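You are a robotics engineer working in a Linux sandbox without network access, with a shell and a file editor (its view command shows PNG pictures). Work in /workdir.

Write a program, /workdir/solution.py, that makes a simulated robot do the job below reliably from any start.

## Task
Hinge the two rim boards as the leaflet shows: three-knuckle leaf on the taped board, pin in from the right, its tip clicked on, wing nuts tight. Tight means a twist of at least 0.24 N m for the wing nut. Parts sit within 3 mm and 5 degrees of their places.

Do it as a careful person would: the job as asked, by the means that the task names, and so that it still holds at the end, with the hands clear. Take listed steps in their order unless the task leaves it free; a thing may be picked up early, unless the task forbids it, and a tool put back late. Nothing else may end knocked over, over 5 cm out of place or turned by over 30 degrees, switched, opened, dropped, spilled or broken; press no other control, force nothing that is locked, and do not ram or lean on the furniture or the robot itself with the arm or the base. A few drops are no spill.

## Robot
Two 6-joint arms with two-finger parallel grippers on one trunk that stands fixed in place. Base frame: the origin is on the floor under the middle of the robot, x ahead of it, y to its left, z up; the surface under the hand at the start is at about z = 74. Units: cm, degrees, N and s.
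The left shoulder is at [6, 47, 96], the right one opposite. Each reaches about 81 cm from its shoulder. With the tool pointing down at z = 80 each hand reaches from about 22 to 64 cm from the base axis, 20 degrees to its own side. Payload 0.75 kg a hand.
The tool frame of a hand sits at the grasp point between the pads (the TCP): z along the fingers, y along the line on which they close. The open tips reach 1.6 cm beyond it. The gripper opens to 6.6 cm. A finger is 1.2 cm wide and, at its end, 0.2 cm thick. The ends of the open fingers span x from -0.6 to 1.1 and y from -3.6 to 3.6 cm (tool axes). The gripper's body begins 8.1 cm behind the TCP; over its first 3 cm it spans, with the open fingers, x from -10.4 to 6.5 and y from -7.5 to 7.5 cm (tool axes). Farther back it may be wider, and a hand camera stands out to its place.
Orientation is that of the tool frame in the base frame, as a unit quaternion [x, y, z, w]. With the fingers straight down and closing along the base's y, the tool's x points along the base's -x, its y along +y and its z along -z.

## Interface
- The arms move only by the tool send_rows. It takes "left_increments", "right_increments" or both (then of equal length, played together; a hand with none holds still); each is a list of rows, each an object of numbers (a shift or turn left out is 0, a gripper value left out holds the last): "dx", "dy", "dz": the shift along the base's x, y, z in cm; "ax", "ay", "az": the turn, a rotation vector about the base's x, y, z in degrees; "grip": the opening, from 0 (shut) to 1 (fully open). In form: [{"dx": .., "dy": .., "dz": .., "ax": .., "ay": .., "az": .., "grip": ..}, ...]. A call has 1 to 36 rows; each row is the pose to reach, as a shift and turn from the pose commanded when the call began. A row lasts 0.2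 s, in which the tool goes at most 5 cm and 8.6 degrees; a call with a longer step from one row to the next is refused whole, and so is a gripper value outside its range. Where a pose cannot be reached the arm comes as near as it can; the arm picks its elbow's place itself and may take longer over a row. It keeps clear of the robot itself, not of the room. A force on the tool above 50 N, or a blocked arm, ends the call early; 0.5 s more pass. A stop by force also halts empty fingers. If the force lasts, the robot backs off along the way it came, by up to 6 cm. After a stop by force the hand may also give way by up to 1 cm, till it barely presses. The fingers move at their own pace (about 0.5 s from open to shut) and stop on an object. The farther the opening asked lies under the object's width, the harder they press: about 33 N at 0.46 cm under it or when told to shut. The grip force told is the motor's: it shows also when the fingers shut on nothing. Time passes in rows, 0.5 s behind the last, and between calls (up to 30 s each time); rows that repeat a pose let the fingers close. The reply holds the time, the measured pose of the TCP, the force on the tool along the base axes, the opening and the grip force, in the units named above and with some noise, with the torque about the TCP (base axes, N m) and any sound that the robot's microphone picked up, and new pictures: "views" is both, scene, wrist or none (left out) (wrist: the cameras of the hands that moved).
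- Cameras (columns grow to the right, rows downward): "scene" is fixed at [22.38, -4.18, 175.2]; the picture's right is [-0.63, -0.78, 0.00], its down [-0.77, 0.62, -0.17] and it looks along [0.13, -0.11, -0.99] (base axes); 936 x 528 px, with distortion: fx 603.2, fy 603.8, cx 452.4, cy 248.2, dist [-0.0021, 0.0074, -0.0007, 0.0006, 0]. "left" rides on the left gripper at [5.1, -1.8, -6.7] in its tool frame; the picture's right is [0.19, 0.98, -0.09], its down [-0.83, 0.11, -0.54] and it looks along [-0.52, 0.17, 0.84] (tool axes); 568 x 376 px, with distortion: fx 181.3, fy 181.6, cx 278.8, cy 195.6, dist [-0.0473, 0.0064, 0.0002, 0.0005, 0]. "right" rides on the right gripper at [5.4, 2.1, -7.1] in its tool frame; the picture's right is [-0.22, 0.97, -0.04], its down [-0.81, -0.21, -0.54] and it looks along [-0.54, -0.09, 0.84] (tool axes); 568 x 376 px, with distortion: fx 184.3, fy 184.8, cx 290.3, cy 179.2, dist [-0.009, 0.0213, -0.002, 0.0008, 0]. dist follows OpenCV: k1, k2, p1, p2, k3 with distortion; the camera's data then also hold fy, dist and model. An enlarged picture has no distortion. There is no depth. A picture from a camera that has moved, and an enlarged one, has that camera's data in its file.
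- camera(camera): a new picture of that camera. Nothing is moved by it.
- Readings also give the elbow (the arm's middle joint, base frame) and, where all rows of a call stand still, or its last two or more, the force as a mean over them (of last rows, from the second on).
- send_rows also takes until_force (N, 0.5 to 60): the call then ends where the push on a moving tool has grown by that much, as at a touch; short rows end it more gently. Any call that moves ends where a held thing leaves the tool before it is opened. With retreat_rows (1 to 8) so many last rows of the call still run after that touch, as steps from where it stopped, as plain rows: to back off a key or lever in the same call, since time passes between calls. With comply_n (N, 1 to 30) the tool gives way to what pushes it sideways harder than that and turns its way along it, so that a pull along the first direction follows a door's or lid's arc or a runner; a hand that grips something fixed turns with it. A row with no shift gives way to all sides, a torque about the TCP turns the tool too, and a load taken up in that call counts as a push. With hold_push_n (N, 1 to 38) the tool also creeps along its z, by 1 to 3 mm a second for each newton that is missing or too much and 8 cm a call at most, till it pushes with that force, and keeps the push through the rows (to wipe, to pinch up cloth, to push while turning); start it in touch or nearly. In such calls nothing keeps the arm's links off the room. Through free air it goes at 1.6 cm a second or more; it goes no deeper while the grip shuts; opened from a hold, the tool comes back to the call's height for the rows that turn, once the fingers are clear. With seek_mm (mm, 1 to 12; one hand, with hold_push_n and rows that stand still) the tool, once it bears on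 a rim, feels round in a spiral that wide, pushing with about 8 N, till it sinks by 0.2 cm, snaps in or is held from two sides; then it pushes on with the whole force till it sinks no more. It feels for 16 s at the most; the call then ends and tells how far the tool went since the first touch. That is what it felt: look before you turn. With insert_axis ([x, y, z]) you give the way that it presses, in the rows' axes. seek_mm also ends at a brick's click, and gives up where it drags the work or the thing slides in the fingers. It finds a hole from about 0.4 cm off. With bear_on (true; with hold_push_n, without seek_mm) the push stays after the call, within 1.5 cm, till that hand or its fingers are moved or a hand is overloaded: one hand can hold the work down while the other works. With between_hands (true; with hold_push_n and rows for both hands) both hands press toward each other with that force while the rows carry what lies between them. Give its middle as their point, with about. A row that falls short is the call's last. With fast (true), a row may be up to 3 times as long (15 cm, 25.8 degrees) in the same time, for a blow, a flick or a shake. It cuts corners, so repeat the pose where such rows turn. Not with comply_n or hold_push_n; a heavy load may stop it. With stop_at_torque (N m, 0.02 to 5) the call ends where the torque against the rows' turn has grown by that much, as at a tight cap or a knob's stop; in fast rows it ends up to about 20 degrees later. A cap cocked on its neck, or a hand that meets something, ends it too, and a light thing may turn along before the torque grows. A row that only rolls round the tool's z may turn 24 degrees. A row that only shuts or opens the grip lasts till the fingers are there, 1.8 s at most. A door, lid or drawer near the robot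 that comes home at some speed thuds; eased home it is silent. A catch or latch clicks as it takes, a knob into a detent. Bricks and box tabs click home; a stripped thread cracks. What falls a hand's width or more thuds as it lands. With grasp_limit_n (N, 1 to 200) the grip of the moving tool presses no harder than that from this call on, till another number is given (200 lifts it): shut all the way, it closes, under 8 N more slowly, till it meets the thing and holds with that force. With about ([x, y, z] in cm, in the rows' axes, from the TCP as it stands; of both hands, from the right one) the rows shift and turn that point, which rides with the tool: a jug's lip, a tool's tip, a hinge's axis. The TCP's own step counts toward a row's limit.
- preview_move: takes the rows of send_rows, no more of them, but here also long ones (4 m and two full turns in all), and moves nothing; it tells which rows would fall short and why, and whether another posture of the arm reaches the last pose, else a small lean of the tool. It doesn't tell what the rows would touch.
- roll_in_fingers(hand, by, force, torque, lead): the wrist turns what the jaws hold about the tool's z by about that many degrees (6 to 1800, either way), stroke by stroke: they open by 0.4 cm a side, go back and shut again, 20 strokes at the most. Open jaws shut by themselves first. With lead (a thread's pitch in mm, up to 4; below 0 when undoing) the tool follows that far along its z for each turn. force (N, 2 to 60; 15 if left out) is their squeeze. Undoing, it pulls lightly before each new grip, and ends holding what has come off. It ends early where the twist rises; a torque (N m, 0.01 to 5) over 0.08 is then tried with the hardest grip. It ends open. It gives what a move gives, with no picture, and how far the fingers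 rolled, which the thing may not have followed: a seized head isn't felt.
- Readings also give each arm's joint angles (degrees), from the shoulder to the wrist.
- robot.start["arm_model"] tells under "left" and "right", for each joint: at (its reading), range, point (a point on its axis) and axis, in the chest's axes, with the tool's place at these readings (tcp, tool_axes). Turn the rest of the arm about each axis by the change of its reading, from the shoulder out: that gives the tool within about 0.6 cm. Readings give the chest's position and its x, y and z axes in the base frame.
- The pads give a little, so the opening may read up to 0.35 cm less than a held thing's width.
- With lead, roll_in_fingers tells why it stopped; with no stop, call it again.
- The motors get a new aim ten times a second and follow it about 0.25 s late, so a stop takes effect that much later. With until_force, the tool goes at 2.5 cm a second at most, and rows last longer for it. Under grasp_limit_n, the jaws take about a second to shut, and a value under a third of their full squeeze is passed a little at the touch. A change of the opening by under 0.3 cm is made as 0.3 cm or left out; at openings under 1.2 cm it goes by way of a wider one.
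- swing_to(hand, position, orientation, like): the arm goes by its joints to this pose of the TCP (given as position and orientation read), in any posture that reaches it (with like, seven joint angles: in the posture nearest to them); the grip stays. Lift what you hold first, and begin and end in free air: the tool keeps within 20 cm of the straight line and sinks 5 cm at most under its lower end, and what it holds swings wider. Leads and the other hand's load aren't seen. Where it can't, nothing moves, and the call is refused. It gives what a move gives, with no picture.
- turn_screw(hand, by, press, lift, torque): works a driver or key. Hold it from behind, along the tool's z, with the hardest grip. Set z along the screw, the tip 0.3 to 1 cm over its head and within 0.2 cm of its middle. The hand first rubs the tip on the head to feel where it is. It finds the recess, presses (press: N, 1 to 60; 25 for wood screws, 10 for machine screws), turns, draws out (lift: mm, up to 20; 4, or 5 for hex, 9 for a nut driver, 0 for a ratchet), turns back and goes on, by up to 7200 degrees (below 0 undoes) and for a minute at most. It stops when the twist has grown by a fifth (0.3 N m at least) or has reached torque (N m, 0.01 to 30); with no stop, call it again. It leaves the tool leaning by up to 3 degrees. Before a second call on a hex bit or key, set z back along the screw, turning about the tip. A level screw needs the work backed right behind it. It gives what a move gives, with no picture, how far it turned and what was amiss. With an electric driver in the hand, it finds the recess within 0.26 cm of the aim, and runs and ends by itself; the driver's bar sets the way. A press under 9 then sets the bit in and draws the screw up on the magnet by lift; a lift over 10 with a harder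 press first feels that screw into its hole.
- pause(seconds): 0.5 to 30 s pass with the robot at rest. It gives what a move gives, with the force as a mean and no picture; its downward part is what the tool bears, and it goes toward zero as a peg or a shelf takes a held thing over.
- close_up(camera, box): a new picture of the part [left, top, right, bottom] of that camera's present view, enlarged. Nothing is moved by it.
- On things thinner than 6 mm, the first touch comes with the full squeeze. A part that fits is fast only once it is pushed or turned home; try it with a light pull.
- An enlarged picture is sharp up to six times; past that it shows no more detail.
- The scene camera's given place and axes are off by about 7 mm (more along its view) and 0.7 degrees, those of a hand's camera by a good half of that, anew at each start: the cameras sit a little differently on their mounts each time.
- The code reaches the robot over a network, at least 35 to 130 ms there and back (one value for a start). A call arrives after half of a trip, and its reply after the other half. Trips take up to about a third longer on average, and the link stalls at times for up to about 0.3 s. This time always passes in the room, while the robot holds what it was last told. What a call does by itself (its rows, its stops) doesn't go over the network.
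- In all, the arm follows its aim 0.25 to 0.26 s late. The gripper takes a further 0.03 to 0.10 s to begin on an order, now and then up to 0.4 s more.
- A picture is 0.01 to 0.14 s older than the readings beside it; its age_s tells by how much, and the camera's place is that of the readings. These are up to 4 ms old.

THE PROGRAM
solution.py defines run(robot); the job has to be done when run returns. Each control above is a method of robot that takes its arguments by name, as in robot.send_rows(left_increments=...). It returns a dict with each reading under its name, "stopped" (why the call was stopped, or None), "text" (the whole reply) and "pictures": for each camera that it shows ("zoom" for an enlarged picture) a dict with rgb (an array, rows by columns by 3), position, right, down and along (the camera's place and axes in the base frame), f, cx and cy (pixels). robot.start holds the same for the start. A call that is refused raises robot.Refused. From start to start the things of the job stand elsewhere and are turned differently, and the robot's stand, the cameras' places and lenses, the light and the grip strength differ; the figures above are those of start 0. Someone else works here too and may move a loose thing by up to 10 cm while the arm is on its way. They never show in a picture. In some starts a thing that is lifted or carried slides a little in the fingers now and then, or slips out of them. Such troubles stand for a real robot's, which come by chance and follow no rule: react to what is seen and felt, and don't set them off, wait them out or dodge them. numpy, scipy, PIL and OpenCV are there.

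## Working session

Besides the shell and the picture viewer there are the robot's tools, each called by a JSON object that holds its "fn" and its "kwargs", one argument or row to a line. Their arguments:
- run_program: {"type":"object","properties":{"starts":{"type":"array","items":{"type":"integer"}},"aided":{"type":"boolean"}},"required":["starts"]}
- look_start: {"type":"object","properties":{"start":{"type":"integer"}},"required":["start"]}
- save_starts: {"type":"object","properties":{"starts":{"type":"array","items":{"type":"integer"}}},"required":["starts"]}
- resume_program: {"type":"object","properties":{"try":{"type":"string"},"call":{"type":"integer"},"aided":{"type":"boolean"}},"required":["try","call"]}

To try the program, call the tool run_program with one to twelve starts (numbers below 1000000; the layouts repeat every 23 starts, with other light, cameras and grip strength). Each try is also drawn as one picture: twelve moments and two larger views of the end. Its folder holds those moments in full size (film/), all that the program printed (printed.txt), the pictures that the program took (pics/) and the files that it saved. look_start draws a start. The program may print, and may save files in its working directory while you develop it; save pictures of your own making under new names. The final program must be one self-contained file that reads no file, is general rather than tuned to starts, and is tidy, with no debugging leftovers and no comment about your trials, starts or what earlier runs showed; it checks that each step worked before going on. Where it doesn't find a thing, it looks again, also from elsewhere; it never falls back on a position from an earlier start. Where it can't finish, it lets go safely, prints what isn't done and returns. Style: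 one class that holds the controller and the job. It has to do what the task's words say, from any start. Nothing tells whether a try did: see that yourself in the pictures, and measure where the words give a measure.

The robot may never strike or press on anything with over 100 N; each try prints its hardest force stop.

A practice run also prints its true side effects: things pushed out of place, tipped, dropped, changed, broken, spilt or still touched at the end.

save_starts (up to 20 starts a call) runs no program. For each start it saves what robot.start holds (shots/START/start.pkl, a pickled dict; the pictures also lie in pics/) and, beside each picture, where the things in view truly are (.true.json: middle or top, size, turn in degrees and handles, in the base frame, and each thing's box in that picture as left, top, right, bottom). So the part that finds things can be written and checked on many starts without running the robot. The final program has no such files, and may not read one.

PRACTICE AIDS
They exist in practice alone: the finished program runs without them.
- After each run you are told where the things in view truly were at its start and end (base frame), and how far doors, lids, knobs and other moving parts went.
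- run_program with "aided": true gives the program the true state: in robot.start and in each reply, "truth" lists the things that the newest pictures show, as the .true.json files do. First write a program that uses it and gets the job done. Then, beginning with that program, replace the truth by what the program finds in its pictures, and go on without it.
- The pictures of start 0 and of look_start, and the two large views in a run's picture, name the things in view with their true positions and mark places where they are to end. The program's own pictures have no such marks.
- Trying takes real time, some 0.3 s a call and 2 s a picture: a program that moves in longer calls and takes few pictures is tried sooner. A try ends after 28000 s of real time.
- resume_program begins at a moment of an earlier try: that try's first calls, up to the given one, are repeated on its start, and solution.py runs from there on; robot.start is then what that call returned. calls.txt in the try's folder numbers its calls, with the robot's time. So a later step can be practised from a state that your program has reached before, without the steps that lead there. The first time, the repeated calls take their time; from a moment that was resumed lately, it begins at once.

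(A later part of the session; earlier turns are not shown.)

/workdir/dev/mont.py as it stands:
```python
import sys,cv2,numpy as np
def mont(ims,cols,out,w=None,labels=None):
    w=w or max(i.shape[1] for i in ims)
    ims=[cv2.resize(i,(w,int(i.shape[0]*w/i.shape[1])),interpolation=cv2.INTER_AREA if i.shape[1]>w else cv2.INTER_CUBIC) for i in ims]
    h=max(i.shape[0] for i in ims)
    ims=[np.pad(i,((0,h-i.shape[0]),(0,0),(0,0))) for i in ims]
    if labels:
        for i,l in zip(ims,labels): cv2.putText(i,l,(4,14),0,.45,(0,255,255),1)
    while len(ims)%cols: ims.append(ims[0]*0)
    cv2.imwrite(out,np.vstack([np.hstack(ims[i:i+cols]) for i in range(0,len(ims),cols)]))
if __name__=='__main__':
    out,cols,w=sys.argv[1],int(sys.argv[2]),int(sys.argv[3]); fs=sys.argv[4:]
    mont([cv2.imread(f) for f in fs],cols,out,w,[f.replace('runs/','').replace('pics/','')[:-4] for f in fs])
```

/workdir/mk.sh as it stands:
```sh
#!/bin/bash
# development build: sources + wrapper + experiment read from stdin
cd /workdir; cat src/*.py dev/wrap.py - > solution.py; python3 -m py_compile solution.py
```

```bash
cd /workdir && wc -l src/*.py && cat go.sh && cat s.sh && cat src/50_find.py
```

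```text
    66 src/10_geom.py
    62 src/15_kin.py
   232 src/20_shapes.py
   244 src/30_vision.py
   438 src/40_base.py
   256 src/50_find.py
   114 src/55_locate.py
   105 src/60_plan.py
   218 src/70_handle.py
   365 src/80_fit.py
    41 src/90_job.py
  2141 total
#!/bin/bash
cd /workdir; if [ -n "$1" ]; then grep "CHECKPOINT $2 " runs/$1/out.txt; echo "def run(robot): go(robot,'$1/ck_$2.pkl')" | ./mk.sh; else echo "def run(robot): go(robot)" | ./mk.sh; fi
#!/bin/bash
# anomalies of the last N runs
cd /workdir; for d in $(ls -d runs/* | tail -${1:-1}); do echo "== $d"; grep -E "GHOST|LOST|FAILED|UNLOAD|Stopped|Error|REFUSED|plan .* inf|END|force|blocked|out of reach|could not|SURVEY|ends|heard|NOTE p|RAKE|SETTLE" $d/out.txt | sed -E 's/; the commanded pose is now the measured one//; s/SURVEY .*/SURVEY/; s/stopped in row [0-9]+ //; s/: the force on the tool passed its limit at//; s/ \(the readings.*//; s/plan (\w+) inf.*/inf \1/' | sed -E "s/(RAKE) ([0-9.inf]+).*/\1 \2/; s/ hand out of reach.*row [0-9]+: / OOR /" | tr -s ' ' | cut -c1-110 | tr '\n' '|' | cut -c1-${2:-700}; echo; done

    def align_scene(self):
        """Correct the scene camera's place, so that it agrees with the hands about the boards."""
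        for arm in self.arms:
            self.park(arm)
        view, seen, _, support = self.sight_board(None, True)
        if support > 0.45:
            seen = self.refit([view], self.shapes["board"], shift(*seen[:3, 3])
                              @ turn(z=heading(seen[:, 0])), [1, 1, 1, 0.01, 0.01, 1])[0]
            self.scene_pose = self.board @ inv(seen) @ self.scene_pose
        self.table = self.board[2, 3] - BOARD[2] * self.size

    # ------------------------------------------------------------ finding the parts

    def middle(self, kind, pose):
        corners = corners_of(self.shapes[kind])
        return apply(pose, (corners.min(axis=0) + corners.max(axis=0)) / 2)

    def over_board(self, spot, margin):
        return (np.abs(apply(inv(self.board), spot)) < BOARD * self.size + margin)[:2].all()

    def surface(self, spot):
        return self.board[2, 3] if self.over_board(spot, 0) else self.table

    def like_table(self, rgb):
        light = np.log((rgb.sum(axis=-1) + 10) / (self.table_colour.sum() + 10))
        alike = norm(hue(rgb) - hue(self.table_colour), axis=-1) < 0.16 + 0.12 * np.abs(light)
        return alike & (light < 0.55) & (light > -0.9)

    def map_table(self, views, hidden_cells):
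        """Mark the cells in which pictures by one camera show the bare table."""
        grid = GRID + UP * self.table
        x, y, _ = np.moveaxis(apply(inv(self.board), grid), 2, 0)
        around = (x > -19) & (x < 9) & (np.abs(y) < 20) & ((np.abs(y) > 9) | (x < -12))
        tops = [(image, covered & ~hidden_cells)
                for image, covered in (from_above(view, grid, CELL) for view in views)]
        colours = [image[covered & around] for image, covered in tops]
        if sum(map(len, colours)):
            self.table_colour = np.median(np.vstack(colours), axis=0)
            for image, covered in tops:
                self.bare |= covered & self.like_table(image) & (norm(edge_field(image), axis=2) < 0.3)

    def likeness(self, view, kind, pose):
        """How well the colour within an outline suits the part, from -1 to 1."""
        colour = colour_of(view, self.shapes[kind], pose)
        brassy = (-hue(colour).sum() - 0.9) / 0.4
        dark = (110 - colour.mean()) / 30
        return np.clip({"pin": brassy, "tip": brassy, "nut": -brassy}.get(kind, min(dark, -brassy)), -1, 1)

    def candidates(self, view, kind, spot, radius, keep):
        """Places near a spot where a part may lie, by its outline and its colours."""
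        step, cell, lifts = {"nut": (12, 0.12, [0]), "tip": (15, 0.12, [0]),
                             "pin": (4, 0.2, [0.7, 0])}.get(kind, (6, 0.22, [1.8, 0]))
        found, back = [], inv(self.board)
        levels = [self.table + lift for lift in lifts]
        if (self.loose or self.fitted) and self.over_board(spot, radius / 2):
            levels.append(self.board[2, 3] + 0.1)
        for level, stance in product(levels, stances(kind, self.size)):
            poses = [shift(*spot[:2], level) @ turn(z=yaw) @ stance for yaw in range(0, 360, step)]
            for score, pose in search(view, self.shapes[kind], poses, radius, cell, keep, radius > 2):
                middle, aloft = self.middle(kind, pose), level > self.board[2, 3]
                (x, y, _), = seen = apply(back, [middle])
                covered = hidden(seen, (back @ view.pose)[:3, 3], self.shapes["board"].solids[:1], 0)[0]
                if covered or aloft != self.over_board(middle, 0) or not -30 < x < 13 + 7 * (abs(y) > 12):
                    continue
                merit = self.likeness(view, kind, pose)
                if kind in ("pin", "tip"):
                    alone = lookup(self.bare, ring(2.3, 0) + apply(pose, (0, 0, -0.9))).mean()
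                    merit = min(merit, 2 * alone - 0.7 * (kind == "tip"))
                found.append(make_part(kind, pose, score + 0.15 * merit))
        return sorted(found, key=lambda part: -part.score)

    def survey(self):
        """Map the table anew with all three cameras, and look for the parts that are missing."""
        for arm in self.arms:
            self.park(arm)
        shots = [(self.photo(None, spot, 18), spot)
                 for spot in box((36, 60), (-40, -16, 8, 32), [self.table])]
        shade = [self.shaded(arm, self.joints(arm), GRID + UP * self.table) for arm in self.arms]
        self.bare[:] = False
        self.map_table([view for view, _ in shots], shade[0] | shade[1])
        for arm in self.arms:
            views = []
            for x, y in ((3, 24), (-15, 19), (-17, 2), (0, 8)):
                spot = apply(self.board, (x, arm.side * y, 0))[:2] + self.random.uniform(-2, 2, 2)
                spot = np.r_[spot, self.table]
                if self.look_at(arm, spot, 17):
                    views.append(self.photo(arm, spot, 16))
                    shots.append((views[-1], spot))
            self.map_table(views, np.False_)
            self.park(arm)
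        missing = {kind: count - sum(part.kind == kind for part in self.loose + self.fitted)
                   for kind, (count, _) in KIT.items()}
        found = {kind: [part for view, spot in shots for part in self.candidates(view, kind, spot, 13, 10)]
                 for kind in KIT if missing[kind] > 0}
        for kind, parts in found.items():
            for part, (ghost, spot) in product(parts, self.ghosts):
                near = norm((spot - self.middle(kind, part.pose))[:2]) < (1 if kind in ("nut", "tip") else 3)
                part.score -= 0.12 * (ghost == kind and near)
            for part in sorted(parts, key=lambda part: -part.score):
                if missing[kind] and part.score > KIT[kind][1] and not self.explained(part):
                    self.loose.append(part)
                    missing[kind] -= 1
        log('SURVEY', [(p.kind, round(float(p.score), 2), *self.middle(p.kind, p.pose)[:2].round().tolist()) for p in self.loose])  # DEV
        self.chart()

    def explained(self, part):
        """Whether a candidate is where another part lies; small ones may lie on the leaves."""
        middle, small = self.middle(part.kind, part.pose), part.kind in ("nut", "tip")
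        outlines = (apply(other.pose, corners_of(self.shapes[other.kind]))
                    for other in self.loose + self.fitted[2 * small:])
        return any(lookup(grown(footprint(points), 0.4), middle) for points in outlines)

    def chart(self, without=None, leeway=0.0):
        """Heights that the fingers must clear, and the wider ones for the hand and for travel.

        Whatever is not bare table counts as clutter, the taller the farther behind the boards.
        Round the part that is left out, leeway makes these guesses less cautious.
        """
        clutter = ~self.bare
        heights = np.full(clutter.shape, self.table, np.float32)
        things = self.loose + self.fitted + [make_part(kind, self.board) for kind in ("board", "brackets")]
        for thing in things:
            shape = self.shapes[thing.kind]
            clutter &= ~grown(footprint(apply(thing.pose, corners_of(shape))),
                              1.4 + leeway * (thing is without))
            for body in shape.solids if thing is not without else ():
                heights = np.maximum(heights, roof(thing.pose, *body))
        clutter = grown(~grown(~clutter, 0.6), 0.6)
        bold = leeway and leeway * (norm(GRID[..., :2] - without.pose[:2, 3], axis=2) < 16)
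        behind = apply(inv(self.board), GRID)[..., 0] - 11 - 2 * bold
        self.heights = np.maximum(heights, np.float32(self.table + 2.0 * clutter))
        tall = np.float32(self.table + clutter * (3.2 - 0.5 * bold + np.clip(2 * behind, 0, 13)))
        tall[GRID[..., 0] < TRUNK_FRONT] = TRUNK_TOP
        self.ceiling = grown(np.maximum(heights, tall), 1.6) + 0.9

    def find(self, kind):
        for attempt in range(4):
            known = [part for part in self.loose if part.kind == kind]
            if known:
                return known[0]
            if attempt == 1:
                self.ghosts = []
            if attempt < 3:
                self.survey()
        raise RuntimeError(f"no loose {NAMES[kind]} was found")

    def forget(self, part):
        self.loose = [other for other in self.loose if other is not part]

    def note_rest(self, part):
        """A leaf or pin that lay above the table leaves its rest there, which may look like the table."""
        lowest = apply(part.pose, corners_of(self.shapes[part.kind]))[:, 2].min()
        if part.kind not in ("nut", "tip") and lowest > self.table + 0.3:
            distance = norm((GRID - self.middle(part.kind, part.pose))[..., :2], axis=2)
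            self.rests |= distance < (4 if part.kind == "pin" else 6)

    def viewpoints(self, arm, spot, distances):
        """Poses in which a hand's camera sees a spot, their costs, and the rays to the camera."""
        bearing = heading(spot - arm.shoulder)
        poses = np.array([pointing(spot, bearing + swing, tilt, roll) @ shift(-x * distance, 0, -distance)
                          for swing, tilt, roll, x, distance in product(
                              (0, -25, 25), range(0, 61, 10), range(-150, 181, 30), (0, 0.3), distances)])
        rays = apply(poses, [arm.mount[:3, 3]])[:, 0] - spot
        return poses, self.pose_costs(arm, poses, OPEN, UP), rays

    def look_at(self, arm, spot, distance):
        """Point an open hand at a spot, so that its camera sees it from above."""
        poses, costs, rays = self.viewpoints(arm, spot, [distance])
        costs += 3 * norm(rays[:, :2], axis=1) / np.abs(rays[:, 2]) + self.random.uniform(0, 0.5, len(costs))
        if np.isinf(costs.min()):
            return False
        self.park(self.other(arm))
        return self.travel(arm, poses[costs.argmin()], grip=OPEN)

    def confirm(self, part):
        """Look at a part from close by; if it is not there, look round for it and close in again."""
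        def seen(arm, distance, radius):
            return (self.look_at(arm, self.middle(part.kind, part.pose), distance)
                    and self.sight(arm, part, radius))

        arms = sorted(self.arms, key=lambda arm: norm(part.pose[:3, 3] - arm.shoulder) + 12 * arm.parked)
        return any(seen(arm, 8, 1.5) or seen(arm, 14, 7) and seen(arm, 8, 1.5) for arm in arms)

    def sight(self, arm, part, radius):
        """Measure where a loose part lies, looking up to radius from where it was."""
        extent = norm(np.ptp(corners_of(self.shapes[part.kind]), axis=0)) / 2
        view = self.photo(arm, self.middle(part.kind, part.pose), extent + radius + 0.5)
        support, pose = self.recognise(view, part, radius)
        log('sight', part.kind, support, gap(part.pose, pose), 'h', pose[2, 3] - self.table, pose[2, :3], self.likeness(view, part.kind, pose)); show(view, [(self.shapes[part.kind], pose)], part.kind)  # DEV
        if support > 0.58:
            part.pose, part.rolled = self.resting(part.kind, pose, view), abs(pose[2, 1]) > 0.12
        return support > 0.58

    def guesses(self, view, part, radius):
        """Lists of poses from which to fit a part: the likely ones, then those for a faint outline."""
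        kind, middle = part.kind, self.middle(part.kind, part.pose)
        turned = [nudged(part.pose, np.r_[0, 0, 0, 0, 0, yaw]) for yaw in (0, -4, 4)]
        slid = [pose for _, pose in search(view, self.shapes[kind], turned, radius, 0.1)]
        found = [other.pose for other in self.candidates(view, kind, middle, radius, 6)]
        yield [part.pose, *slid, *found[:3]]
        place = shift(*middle[:2], self.surface(middle)) @ turn(z=heading(part.pose[:3, 1]) - 90)
        offsets = np.linspace(-0.6, 0.6, 5)
        yield found[3:16] + [shift(x, y) @ place @ stance
                             for x, y, stance in product(offsets, offsets, stances(kind, self.size))]

    def recognise(self, view, part, radius):
        """The best fit of a part near its last pose, level or else leaning: support and pose."""
        kind, shape = part.kind, self.shapes[part.kind]
        twins = [self.middle(kind, other.pose) for other in self.loose + self.fitted
                 if other.kind in (kind, ALIKE.get(kind)) and other is not part]

        def rated(guess, *settings):
            pose, _, support = self.refit([view], shape, guess, *settings)
            if any(norm((self.middle(kind, pose) - twin)[:2]) < 1.3 for twin in twins):
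                support = 0
            if kind == "pin":
                head = self.refit([view], self.shapes["tip"], pose, [0.05] * 6, (4, 3))[2]
                support = np.sqrt(support * head)
            climb = abs(self.middle(kind, pose) - self.middle(kind, part.pose))[2] > 2.5
            support += 0.1 * (self.likeness(view, kind, pose) - 1 - climb - overturned(kind, pose) / 2)
            return support, spun_like(kind, pose, part.pose)

        fits = []
        for guesses in self.guesses(view, part, radius):
            fits += [rated(guess @ variant, [0.3, 0.3, 0.3, 3, 3, 8])
                     for guess in guesses for variant in lookalikes(kind, guess, self.size)]
            if max(support for support, _ in fits) > 0.78:
                break
        centre = shift(*self.middle(kind, turn()))
        for attempt in range(48):
            fits.sort(key=lambda fit: -fit[0])
            if fits[0][0] > 0.78:
                break
            lean = self.random.normal(0, [0.15, 0.15, 0.3, 14, 14, 5])
            guess = nudged(fits[attempt % 2][1] @ centre, lean) @ inv(centre)
            support, pose = rated(guess, [0.5, 0.5, 0.5, 10, 10, 10], (24, 16, 10, 6, 4, 3, 3))
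            if -0.5 < apply(pose, corners_of(shape))[:, 2].min() - self.table < 5.5:
                fits.append((support - 0.05, pose))
        return max(fits, key=lambda fit: fit[0])

    def resting(self, kind, pose, view):
        """A seen pose set on the surface under it, along the line of sight.

        Leaves and pin may lie on rests, and are only lifted out of the surface. A nut that has
        rolled on to a wing is taken nearly level, one finger down at that wing.
        """
        small = kind in ("nut", "tip")
        lowest = apply(pose, corners_of(self.shapes[kind]))[:, 2].min()
        ray = pose[:3, 3] - view.pose[:3, 3]
        above = lowest - self.surface(pose[:3, 3])
        if -1.5 < above < (0.45 if small else -0.15):
            pose = shift(*ray * (np.clip(0.3 * above, -0.05, 1) - above) / ray[2]) @ pose
        if small and abs(pose[2, 2]) < 0.7:
            pose = pose @ turn(z=0.7 * wrapped(heading(pose[2, :2]), 180) + 180 * (pose[2, 0] > 0))
        return pose
```

View /workdir/dev/a.jpg

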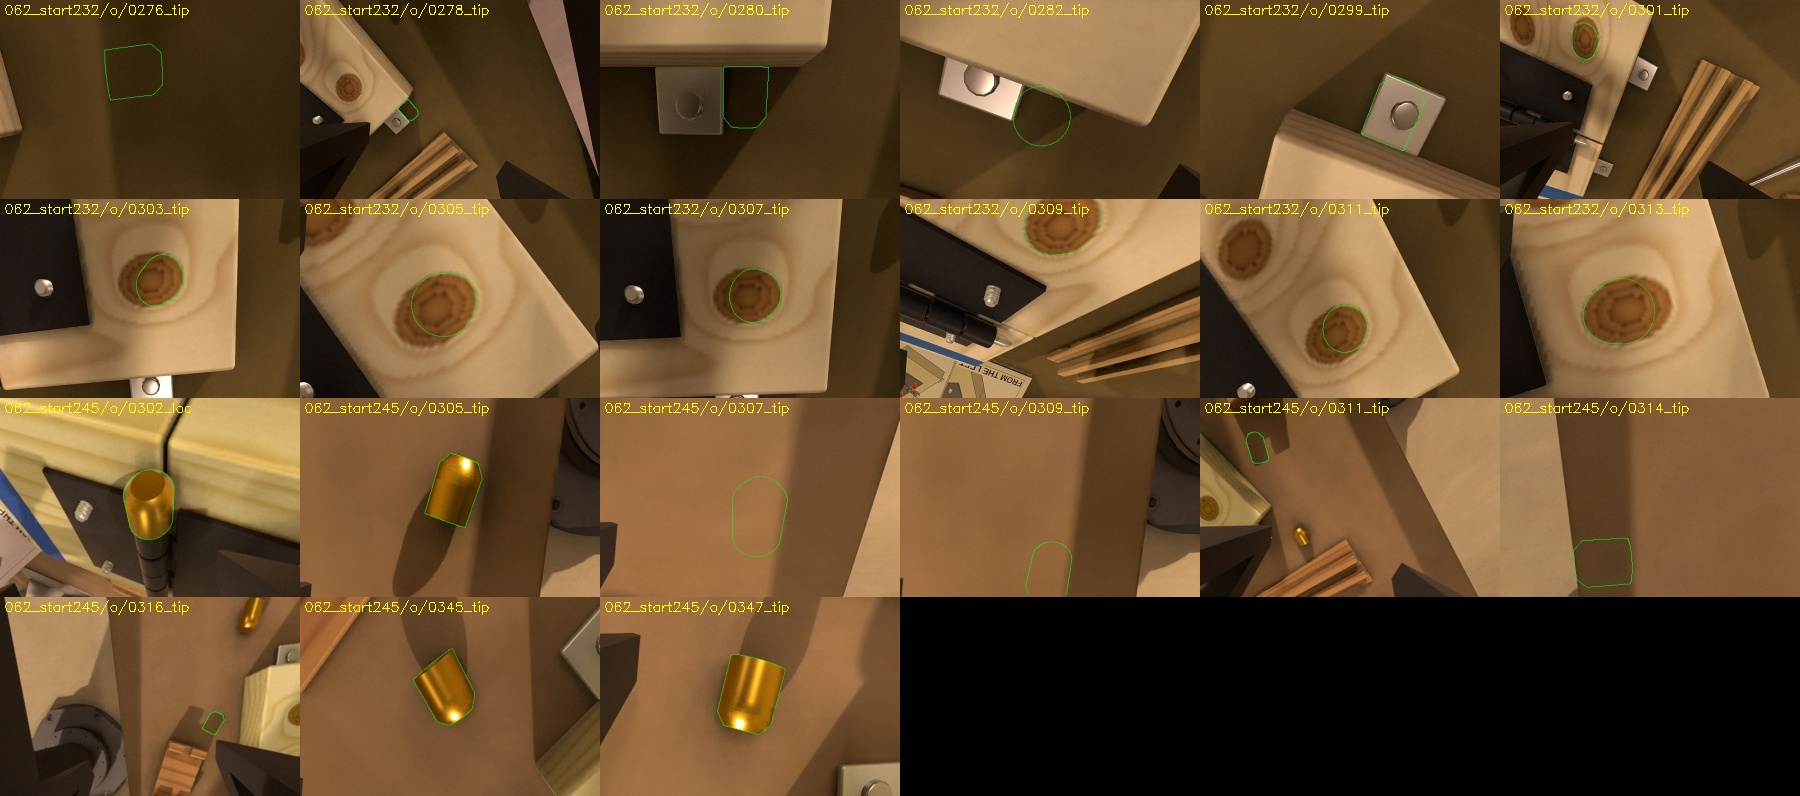

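```bash
cd /workdir && for k in tip nut pin leaf3 leaf2; do echo -n "$k: "; grep -h "sight $k" runs/06[02]*/out.txt runs/058*/out.txt | sed -E "s/.*sight $k ([0-9.-]+).*/\1/" | python3 -c "
import sys,numpy as np
a=np.array([float(x) for x in sys.stdin]); h,e=np.histogram(a,[-1,.4,.5,.58,.62,.66,.7,.74,.78,.82,.86,.9,1.1]); print(' '.join(f'{x:.2f}:{n}' for x,n in zip(e,h)))"; done; grep -H "sight tip" runs/06[02]*/out.txt runs/058*/out.txt | awk '{for(i=1;i<=NF;i++) if($i=="tip"){s=$(i+1);break}; if (s>0.58 && s<0.88) print}' | sed 's/runs.//; s/.out.txt//' | tr -s ' ' | cut -c1-130
```

```text
tip: -1.00:8 0.40:4 0.50:1 0.58:5 0.62:1 0.66:5 0.70:1 0.74:2 0.78:8 0.82:1 0.86:10 0.90:72
nut: -1.00:77 0.40:60 0.50:52 0.58:5 0.62:7 0.66:9 0.70:29 0.74:22 0.78:47 0.82:68 0.86:69 0.90:215
pin: -1.00:11 0.40:7 0.50:5 0.58:5 0.62:6 0.66:6 0.70:7 0.74:5 0.78:13 0.82:8 0.86:8 0.90:28
leaf3: -1.00:2 0.40:0 0.50:0 0.58:1 0.62:1 0.66:1 0.70:1 0.74:1 0.78:1 0.82:1 0.86:15 0.90:58
leaf2: -1.00:1 0.40:1 0.50:1 0.58:0 0.62:0 0.66:0 0.70:0 0.74:2 0.78:0 0.82:6 0.86:20 0.90:71
060_start205:#538 sight tip 0.812 [-0.24 0.02 -0.11 -1.68 -0.28 -1.53] h 0.596 [-1. -0. -0.04] 1.0
062_start230:#347 sight tip 0.771 [ -5.58 3.06 -0.99 87.2 5.44 -20.57] h -0.281 [-0.04 -0.23 -0.97] 1.0
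062_start232:#278 sight tip 0.604 [ 7.93 1.28 -0.05 0.54 -1.24 85.53] h 0.784 [-1. 0.01 -0.01] 0.227
062_start232:#280 sight tip 0.588 [ 0.22 -0.09 0.12 -4.23 -0.3 1.16] h 0.909 [-1. 0. 0.06] 0.643
062_start232:#301 sight tip 0.678 [ 2.08 -3.55 4.85 74.22 8.77 30.61] h 5.742 [-0.33 0.27 -0.9 ] 0.859
062_start232:#303 sight tip 0.59 [-0.38 -0.31 -1.6 17.98 8.78 6.1 ] h 4.143 [ 0.01 0.29 -0.96] 0.864
062_start232:#305 sight tip 0.652 [ -0.21 -0.14 0.66 -14.92 30.29 0.88] h 4.831 [ 0.04 -0.29 -0.96] 0.779
062_start232:#307 sight tip 0.698 [-0.05 -0.08 0.73 3.73 -7.26 -0.25] h 5.559 [ 0.04 -0.15 -0.99] 0.983
062_start232:#309 sight tip 0.672 [ -1.63 -1.23 0.07 -40.46 105.65 1.62] h 5.628 [ 0.15 -0.84 0.53] 0.783
062_start232:#311 sight tip 0.689 [ 1.37 1.11 -1.4 43.27 -117.34 -4.21] h 4.108 [ 0.04 -0.05 -1. ] 0.891
062_start232:#313 sight tip 0.589 [ 1.12 0.2 0.88 -5.24 -5.86 -0.54] h 4.922 [ 0.15 0.02 -0.99] 0.832
062_start232:#315 sight tip 0.708 [-0.07 -0.06 0.45 2.05 0.49 0.25] h 5.369 [ 0.13 -0.01 -0.99] 0.999
062_start232:#318 sight tip 0.587 [ 0.06 1.15 -0.35 -122.38 50.36 -16.83] h 5.017 [-0.08 0.76 0.65] 0.659
062_start232:#324 sight tip 0.815 [ 0.93 -5.93 -0.72 -66.14 47.99 12.36] h 4.812 [ 0.35 -0.44 0.82] 0.8
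062_start232:#327 sight tip 0.662 [ -0.34 -0.68 -0.47 16.91 -16.2 -1.37] h 5.3 [ 0.09 -0.18 0.98] 0.969
062_start237:#377 sight tip 0.797 [ 0.07 -0.14 0.09 -0.76 -0.66 -0.01] h 0.159 [-0. -0. -1.] -1.0
062_start238:#309 sight tip 0.874 [-0.24 0.09 0.19 -0.87 -0.5 -0.35] h 0.949 [-0.89 0.45 0. ] 1.0
062_start251:#432 sight tip 0.812 [ 0.14 -0.06 -0.02 -0.72 -0.54 -17.32] h 0.692 [-1. -0.01 -0.04] 1.0
062_start251:#434 sight tip 0.819 [-0.12 -0.11 -0.02 0.46 -0.06 -0.45] h 0.672 [-1. -0. -0.03] 1.0
058_start182:#359 sight tip 0.81 [ 0.01 -0.06 0.05 0.24 -0.09 -8.79] h 0.776 [-1. -0. -0.01] 1.0
058_start182:#1635 sight tip 0.791 [ 0.02 0.05 0.04 -2.68 1.5 0.22] h 0.694 [-1. 0.06 0.01] 1.0
058_start190:#513 sight tip 0.755 [ 1.04 -1.42 0.28 62.61 62.61 151.36] h 1.042 [-0.49 -0.87 0.04] 1.0
058_start190:#516 sight tip 0.852 [ -1.13 1.43 -0.01 120.01 107.74 64.03] h 0.872 [ 0.47 0.87 -0.15] 1.0
058_start190:#520 sight tip 0.811 [ 0.04 -0. 0.05 -0.27 -0.26 -0.1 ] h 0.834 [ 0.97 0.1 -0.23] 1.0
```

```bash
cd /workdir && cat src/70_handle.py src/90_job.py
```

```text
    # ------------------------------------------------------------ taking and putting down

    def load_pose(self, arm):
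        return self.tool(arm) @ arm.load.hold

    def holding(self, arm):
        return abs(self.width(arm) - arm.load.width) < 0.35

    def rise(self, arm, height=3.0, **options):
        self.glide(arm, shift(z=height) @ self.tool(arm), 0.25, **options)

    def hover(self, goal):
        """The pose over a goal at which the wide open fingers are clear of what stands round it."""
        fingers = apply(goal, hand_points(OPEN)[0])
        deepest = (lookup(grown(self.heights, 1), fingers) - fingers[:, 2]).max()
        return shift(z=np.clip(deepest + 1, 3, 6)) @ goal

    def lower(self, arm, goal, point=FINGER_END, within=0.08, depth=0.0):
        """Come straight down to a pose, slowly at the last; gives how far above it the tool is."""
        if not self.glide(arm, shift(z=0.8) @ goal, 0.15):
            return np.inf
        return self.sink(arm, apply(goal, point), point, within, depth)

    def check_load(self, arm):
        """Measure how the load sits in the fingers; False if it is not there."""
        load = arm.load
        shape = self.shapes[load.kind]
        if not self.holding(arm):
            return False
        extent = norm(np.ptp(corners_of(shape), axis=0)) / 2
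        pose = self.load_pose(arm)
        view = self.photo(arm, self.middle(load.kind, pose), extent + 0.3)
        pivot = self.tool(arm) @ shift(*FINGER_END - (0.1 if load.kind.startswith("leaf") else 0.3) * UP)
        best = (pose, None, 0)
        rolls = (0, 18, -18) if load.kind == "nut" else (0,)
        slips = list(product((0, 0.25, -0.25), (0, 7, -7, 15, -15), rolls))
        if load.kind not in ("nut", "tip"):
            slips += [(0, sign * swung, 0) for swung in range(22, 180, 7) for sign in (1, -1)]
        for slid, turned, roll in slips:
            guess = pivot @ shift(z=slid) @ turn(y=turned) @ inv(pivot) @ pose @ turn(z=roll)
            best = max(best, self.refit([view], shape, guess, [0.1] * 3 + [3] * 3,
                                        (24, 16, 10, 6, 4, 4, 4)), key=lambda fit: fit[2])
            if best[2] > 0.78:
                break
        log('load', load.kind, self.width(arm), best[2], gap(load.hold, inv(self.tool(arm)) @ best[0])); show(view, [(shape, best[0])], 'load')  # DEV
        if best[2] > 0.5:
            load.hold = inv(self.tool(arm)) @ best[0]
        return best[2] > 0.5

    def pick(self, move, part):
        """Take a part and lift it; False if it has moved, or is not held as planned."""
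        arm, before = move.arm, part.pose
        self.park(self.other(arm))
        if not self.travel(arm, self.hover(part.pose @ move.grip), grip=OPEN):
            return False
        if not self.sight(arm, part, 0.8):
            part.unseen += 1
            if part.unseen != 2:
                return False
        if norm(gap(before, part.pose) / ([1] * 3 + [15] * 3)) > 1:
            return False
        goal = part.pose @ move.grip
        self.grip(arm, min(move.width + 1.0, OPEN))
        if self.lower(arm, goal, depth=0.6 * (part.kind == "nut" and part.rolled)) > 0.35:
            log('NOTE pick blocked')  # DEV
            self.rise(arm)
            return False
        log('at grip', gap(goal @ shift(*FINGER_END), self.tool(arm) @ shift(*FINGER_END)))  # DEV
        self.grip(arm, 0)
        hold = inv(self.tool(arm)) @ part.pose
        hold[1, 3] -= apply(hold @ move.grip, FINGER_END)[1]
        arm.load = SimpleNamespace(kind=part.kind, hold=hold, width=move.width - 0.1)
        if self.holding(arm):
            self.rise(arm)
            if self.check_load(arm):
                self.forget(part)
                self.note_rest(part)
                return True
            if self.width(arm) > 0.12:
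                self.glide(arm, shift(z=0.3) @ goal, 0.1)
        log('LOST AT PICK', self.width(arm), move.width)  # DEV
        self.let_go(arm, min(move.width + 1.0, OPEN) - self.width(arm))
        self.rise(arm)
        return False

    def let_go(self, arm, margin=1.0):
        """Open the fingers gently; the part as it was held last."""
        part = make_part(arm.load.kind, self.load_pose(arm))
        width, arm.load = self.width(arm), None
        self.grip(arm, width + 0.1)
        self.grip(arm, width + margin)
        return part

    def put_down(self, arm, stop, goal):
        """Set the load on a stop with the tool at a goal; failing that, on whatever is under it."""
        if stop is not None and self.travel(arm, self.hover(goal)):
            corners = corners_of(self.shapes[arm.load.kind])
            low, level = (apply(pose, corners)[:, 2].min() for pose in (goal @ arm.load.hold, stop))
            self.lower(arm, shift(z=max(level - low, 0)) @ goal, within=0.4, depth=0.1)
            log('at drop', gap(stop, self.load_pose(arm)))  # DEV
        elif self.width(arm) > 0.12:
            self.creep(arm, self.tool(arm)[:3, 3] - 15 * UP, np.zeros(3), -UP, 15, 0.25, 0.8)
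        self.loose.insert(0, self.let_go(arm, 1.3))
        self.rise(arm)
        self.chart()

    def rake(self, part):
        """Catch a small part that no proper grip reaches, and drag it to a nearer or freer place."""
        corners = apply(part.pose, corners_of(self.shapes[part.kind]))
        middle = self.middle(part.kind, part.pose)
        spot = np.r_[middle[:2], corners[:, 2].min()]
        width = 2 * norm(corners - middle, axis=1).max() + 0.5
        poses = np.array([pointing(spot, bearing, tilt) @ shift(-0.013 * tilt, 0, 0.004 * tilt - 0.2)
                          @ turn(z=roll) @ shift(*-FINGER_END) for bearing, tilt, roll
                          in product(range(0, 360, 10), range(0, 66, 5), (0, 180))])
        costs = np.array([self.pose_costs(arm, poses, width, 3 * UP)
                          + self.pose_costs(arm, poses, width + 1.5, 3 * UP).clip(0, 4)
                          + self.random.uniform(0, 0.5, len(poses)) for arm in self.arms])
        hand, best = np.unravel_index(costs.argmin(), costs.shape)
        arm, goal, ends = self.arms[hand], poses[best], spot + ring(6, 0)
        log('RAKE', costs.min(), arm.name, goal[:3, 2], spot)  # DEV
        if np.isinf(costs.min()):
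            return False
        lanes = lookup(grown(self.heights, 2.4), np.linspace(spot, ends, 8)) > spot[2] + 0.4
        beyond_front = np.maximum(0, -16 - apply(inv(self.board), ends)[:, 0])
        off_mid_reach = np.abs(norm((ends - arm.shoulder)[:, :2], axis=1) - 42)
        pull = ends[(3 * lanes.sum(axis=0) + 4 * beyond_front + off_mid_reach).argmin()] - spot
        self.park(self.other(arm))
        if self.travel(arm, self.hover(goal), grip=width) and self.lower(arm, goal, within=0.2) < 0.5:
            self.grip(arm, (1.5 if part.kind == "nut" else 1.2) * self.size)
            self.glide(arm, shift(*pull + 0.15 * UP) @ goal, 0.1)
            part.pose = shift(*pull) @ part.pose
            self.grip(arm, self.width(arm) + 0.1)
            self.grip(arm, width)
        self.rise(arm)
        return True

    def fetch(self, kind, seats, away, penalty):
        """Get a part into a hand, held so that it can go to one of the seats; gives the arm."""
        setbacks = 0
        for _ in range(30):
            part = self.find(kind)
            middle = self.middle(kind, part.pose)
            if part.unseen > 2 or not self.confirm(part):
                log('GHOST', kind, middle)  # DEV
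                self.ghosts.append((kind, middle))
                self.forget(part)
                self.survey()
                continue
            for leeway in (0, 1, 2.5):
                move = self.plan(part, seats, away, penalty, setbacks, leeway)
                if move.cost < 40:
                    break
            log('plan', kind, move.cost, move.arm.name, move.width, angle((part.pose @ move.grip)[:3, 2], -UP), None if move.stop is None else (move.stop[:3, 3], round(angle(move.stop[:3, 2], UP)), round(angle((move.stop @ move.grip)[:3, 2], -UP))))  # DEV
            if np.isinf(move.cost):
                if kind not in ("nut", "tip") or not self.rake(part):
                    self.forget(part)
                    self.loose.append(part)
                    self.survey()
            elif not self.pick(move, part):
                setbacks += 1
            elif move.stop is None:
                return move.arm
            else:
                self.put_down(move.arm, move.stop, move.stop @ move.grip)
        raise RuntimeError(f"the {NAMES[kind]} could not be picked up")

    def present(self, arm, seats, away):
        """Carry the load to the seat that suits the arm best, stopping short by away."""
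        self.chart()
        for slack in (0.15, 0.4):
            poses = shift(z=slack) @ seats[:, None] @ spins(arm.load.kind) @ inv(arm.load.hold)
            costs = self.pose_costs(arm, poses, self.width(arm), away, 2.5)
            if np.isfinite(costs.min()):
                return self.travel(arm, shift(*away) @ poses.reshape(-1, 4, 4)[costs.argmin()])
        return False

    def aligned(self, arm, seat):
        """The tool pose that brings a round load to a seat with the least turn."""
        pose = self.load_pose(arm)
        pose = turn(*np.degrees(np.cross(pose[:3, 2], seat[:3, 2]))) @ pose
        pose[:3, 3] = seat[:3, 3]
        return pose @ inv(arm.load.hold)

    def unload(self, arm):
        """Put what the hand may still hold down on a free place, as level as can be."""
        if arm.load and self.width(arm) > 0.12:
            kind, rocks = arm.load.kind, np.arange(-60, 61, 15)
            self.chart()
            drops = self.rocked(kind, self.stops(make_part(kind, self.load_pose(arm))), rocks)
            drops = drops[:, :, None] @ spins(kind)
            goals = shift(z=0.2) @ drops @ inv(arm.load.hold)
            costs = (self.pose_costs(arm, goals, self.width(arm) + 1.3, 3 * UP)
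                     + (rocks[:, None, None] / 10) ** 2)
            if np.isfinite(costs).any():
                best = np.unravel_index(costs.argmin(), costs.shape)
                self.put_down(arm, drops[best], goals[best])
            else:
                self.put_down(arm, None, None)
        arm.load = None

    def deliver(self, kind, seats, away, offer, penalty):
        """Fetch a part and offer it to one of its seats until it goes on; gives the arm."""
        seats = np.array(seats)
        for _ in range(6):
            arm = self.fetch(kind, seats, away, penalty)
            for _ in range(4):
                if not (self.present(arm, seats, away) and self.check_load(arm)):
                    break
                if offer(arm):
                    return arm
                log('OFFER FAILED', kind)  # DEV
            log('UNLOAD', kind, self.width(arm))  # DEV
            self.unload(arm)
            if self.width(arm) < 0.12:
                self.survey()
        raise RuntimeError(f"the {NAMES[kind]} does not go on")

    # ------------------------------------------------------------ the whole job

    def agenda(self):
        """The steps in the leaflet's order; each gives True once it is seen to be done."""
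        steps = [("three-knuckle leaf on the taped board", lambda: self.fit_leaf("leaf3")),
                 ("two-knuckle leaf on the other board", lambda: self.fit_leaf("leaf2")),
                 ("pin in from the right", self.fit_pin), ("tip clicked on", self.fit_tip)]
        for (row, x), (hand, y) in product((("far", STUD_X), ("near", -STUD_X)),
                                           (("left", STUD_Y), ("right", -STUD_Y))):
            steps.append((f"{row} {hand} wing nut tight", lambda x=x, y=y: self.fit_nut(x, y)))
        return steps + [("pin's head home", self.settle_pin)]

    def prepare(self):
        self.find_board()
        self.calibrate()
        self.align_scene()
        self.survey()

    def assemble(self):
        for name, step in self.agenda()[len(self.fitted):]:
            if not any(step() for _ in range(4)):
                raise RuntimeError(f"four attempts failed at: {name}")
            self.done += 1
            checkpoint(f's{self.done}')  # DEV

    def run(self):
        try:
            if self.table is None:  # DEV
                self.prepare(); checkpoint('s0')  # DEV
            self.assemble()
        except (RuntimeError, self.robot.Refused) as error:
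            traceback.print_exc(file=sys.stdout)  # DEV
            print(f"Stopped: {error}.")
            print("Not done:", "; ".join(name for name, _ in self.agenda()[self.done:]))
        for arm in self.arms:
            try:
                self.unload(arm)
                self.park(arm)
            except (RuntimeError, self.robot.Refused) as error:
                print(f"The {arm.name} hand could not be taken clear: {error}.")
```

```bash
cd /workdir && cat dev/lib.py | head -60; cat dev/ed.py; cat mk.sh; ls runs/062_start232/v | head -5; grep -n "def hue" -A4 src/30_vision.py; grep -n "def colour_of" -A14 src/30_vision.py; grep -n "KIT\b" src/20_shapes.py
```

```text
import glob,pickle,sys,time
open('/tmp/all.py','w').write(''.join(open(_f).read() for _f in sorted(glob.glob('/workdir/src/*.py')))); exec(compile(open('/tmp/all.py').read(),'/tmp/all.py','exec'))
from mont import mont
np.set_printoptions(precision=2,suppress=True,linewidth=200)
def draw(view,items,gain=1.3,n=500):
    im=np.clip(view.rgb[:,:,::-1]*gain,0,255).astype('u1').copy()
    for sh,T in items:
        p,_=outline(view,sh,T,n)
        for u in project(view,apply(T,p)): im[int(round(u[1])),int(round(u[0]))]=(0,255,0)
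    return im
def zooms(run): 
    L=pickle.load(open(f'/workdir/runs/{run}/log.pkl','rb')); return L[0],[o for o in L if 'zoom' in o.get('pictures',{})]
def scale(s): return np.diag([s,s,s,1.])
def reading(o,h):
    T=np.eye(4); T[:3,3]=o[h+'_position']; T[:3,:3]=Rotation.from_quat(o[h+'_orientation']).as_matrix(); return T
def fit_shape(bodies,th0,sth,items,spread,reaches):
    """bodies(th)->(list of vertex arrays, marks); items (view, place(x), idx, count)"""
    n=len(th0); sp=np.r_[sth,spread]; x=np.zeros(len(sp))
    for reach in reaches:
        th=th0+x[:n]*sth; b,m=bodies(th); sh=make_shape(1,b,m); allv=lambda t:np.vstack(sum(map(list,bodies(t)),[]))
        Vx=allv(th); dV=np.array([(allv(th+1e-3*sth*e)-Vx)/1e-3 for e in np.eye(n)])
        E=[];k=0
        for bb in b:
            s=ConvexHull(bb).simplices+k; E+=[s[:,:2],s[:,1:],s[:,::2]]; k+=len(bb)
        for mm in m: E.append(np.c_[np.arange(len(mm)-1),np.arange(1,len(mm))]+k); k+=len(mm)
        E=np.unique(np.sort(np.vstack(E)),axis=0); A=Vx[E[:,0]]; D=Vx[E[:,1]]-A
        Js,Os,Ss=[],[],[]
        for v,place,idx,count in items:
            xs=x[n:]*spread; T=place(xs); P,N=outline(v,sh,T,count)
            if len(P)<3: continue
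            t=np.clip(((P[:,None]-A)*D).sum(2)/(D*D).sum(1),0,1); e=norm(P[:,None]-A-t[...,None]*D,axis=2).argmin(1); t=t[np.arange(len(P)),e][:,None]
            px=project(v,apply(T,P)); J=np.zeros((len(P),len(x)))
            for j in range(n): J[:,j]=((project(v,apply(T,P+1e-3*(dV[j][E[e,0]]*(1-t)+dV[j][E[e,1]]*t)))-px)*N).sum(1)/1e-3
            for j in idx:
                y=xs.copy(); y[j]+=1e-3*spread[j]; J[:,n+j]=((project(v,apply(place(y),P))-px)*N).sum(1)/1e-3
            o,s=edges_across(v,px,N,int(reach)+3); Js.append(J);Os.append(o);Ss.append(s)
        J,O,S=map(np.vstack,(Js,Os,Ss)); r=np.arange(len(J)); step=0*x
        for w in reach*np.array([.7,.5,.4,.33]):
            vo=S/(1+((O-(J@step)[:,None])/w)**2)**2; b=vo.argmax(1); W=vo[r,b]/(1+.3*reach)**2
            H=J.T@(W[:,None]*J)+np.eye(len(x)); step=np.linalg.solve(H,J.T@(W*O[r,b])-x)
        x+=step
    return th0+x[:n]*sth,np.sqrt(np.diag(inv(H)))[:n]*sth,x[n:]*spread

def load(f):
    d=pickle.load(open(f,'rb')); d['rgb']=np.float32(cv2.imdecode(d['rgb'],1)); return SimpleNamespace(**d)
def truth(start):
    T={};N={'three':'leaf3','two-k':'leaf2','ball-':'pin','pin t':'tip','wing ':'nut'}
    for l in open('/workdir/dev/all.txt').read().split('-- ')[1+start%23].split('\n')[1:]:
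        l=l.strip()
        if l[:5] in N: T.setdefault(N[l[:5]],[]).append(np.array(l.split('|')[0].split()[-3:],float))
    return T
def job(run,tag='cal'):
    n,d=pickle.load(open(f'/workdir/runs/{run}/ck_{tag}.pkl','rb')); j=StageHinge.__new__(StageHinge); vars(j).update(d); j.resize(j.size); j.random=np.random.default_rng(0); return j
def log(*a): print(*a)
def show(*a): pass
def sub(f,a,b,n=1):
    f='/workdir/src/'+f; s=open(f).read(); assert a in s,(f,a); open(f,'w').write(s.replace(a,b,n))
def redef(f,name,text,ind='    '):
    import re
    f='/workdir/src/'+f; s=open(f).read(); m=re.search(r'^(%s@staticmethod\n)?%sdef %s\(.*?(?=^\n+(%s|)(def |@static|# ---)|\Z)'%(ind,ind,name,ind),s,re.S|re.M); assert m,name
    open(f,'w').write(s[:m.start()]+text.lstrip('\n')+s[m.end():])
#!/bin/bash
# development build: sources + wrapper + experiment read from stdin
cd /workdir; cat src/*.py dev/wrap.py - > solution.py; python3 -m py_compile solution.py
0005.pkl
0006.pkl
0008.pkl
0010.pkl
0012.pkl
199:def hue(rgb):
200-    """Two colour ratios that do not change with brightness."""
201-    return np.diff(np.log(rgb + 6), axis=-1)
202-
203-
204:def colour_of(view, shape, pose):
205-    """The median colour over a shape's first body."""
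206-    corners = shape.solids[0][0]
207-    points = np.array([corners.mean(axis=0) * (1 - k) + corners * k for k in (0.2, 0.4, 0.6, 0.8)])
208-    return np.median(sample(view.rgb, project(view, apply(inv(view.pose) @ pose, points))), (0, 1))
209-
210-
211-# ---------------------------------------------------------------- maps of the table
212-
213-CELL = 0.2
214-GRID = np.dstack(np.meshgrid(np.arange(14, 82, CELL), np.arange(-60, 52, CELL), [0], indexing="ij"))
215-
216-
217-def cells(points):
218-    index = np.round((np.asarray(points)[..., :2] - GRID[0, 0, :2]) / CELL).astype(np.int32)
21:KIT = {"leaf3": (1, 0.4), "leaf2": (1, 0.4), "pin": (1, 0.55), "nut": (4, 0.45), "tip": (1, 0.55)}
```

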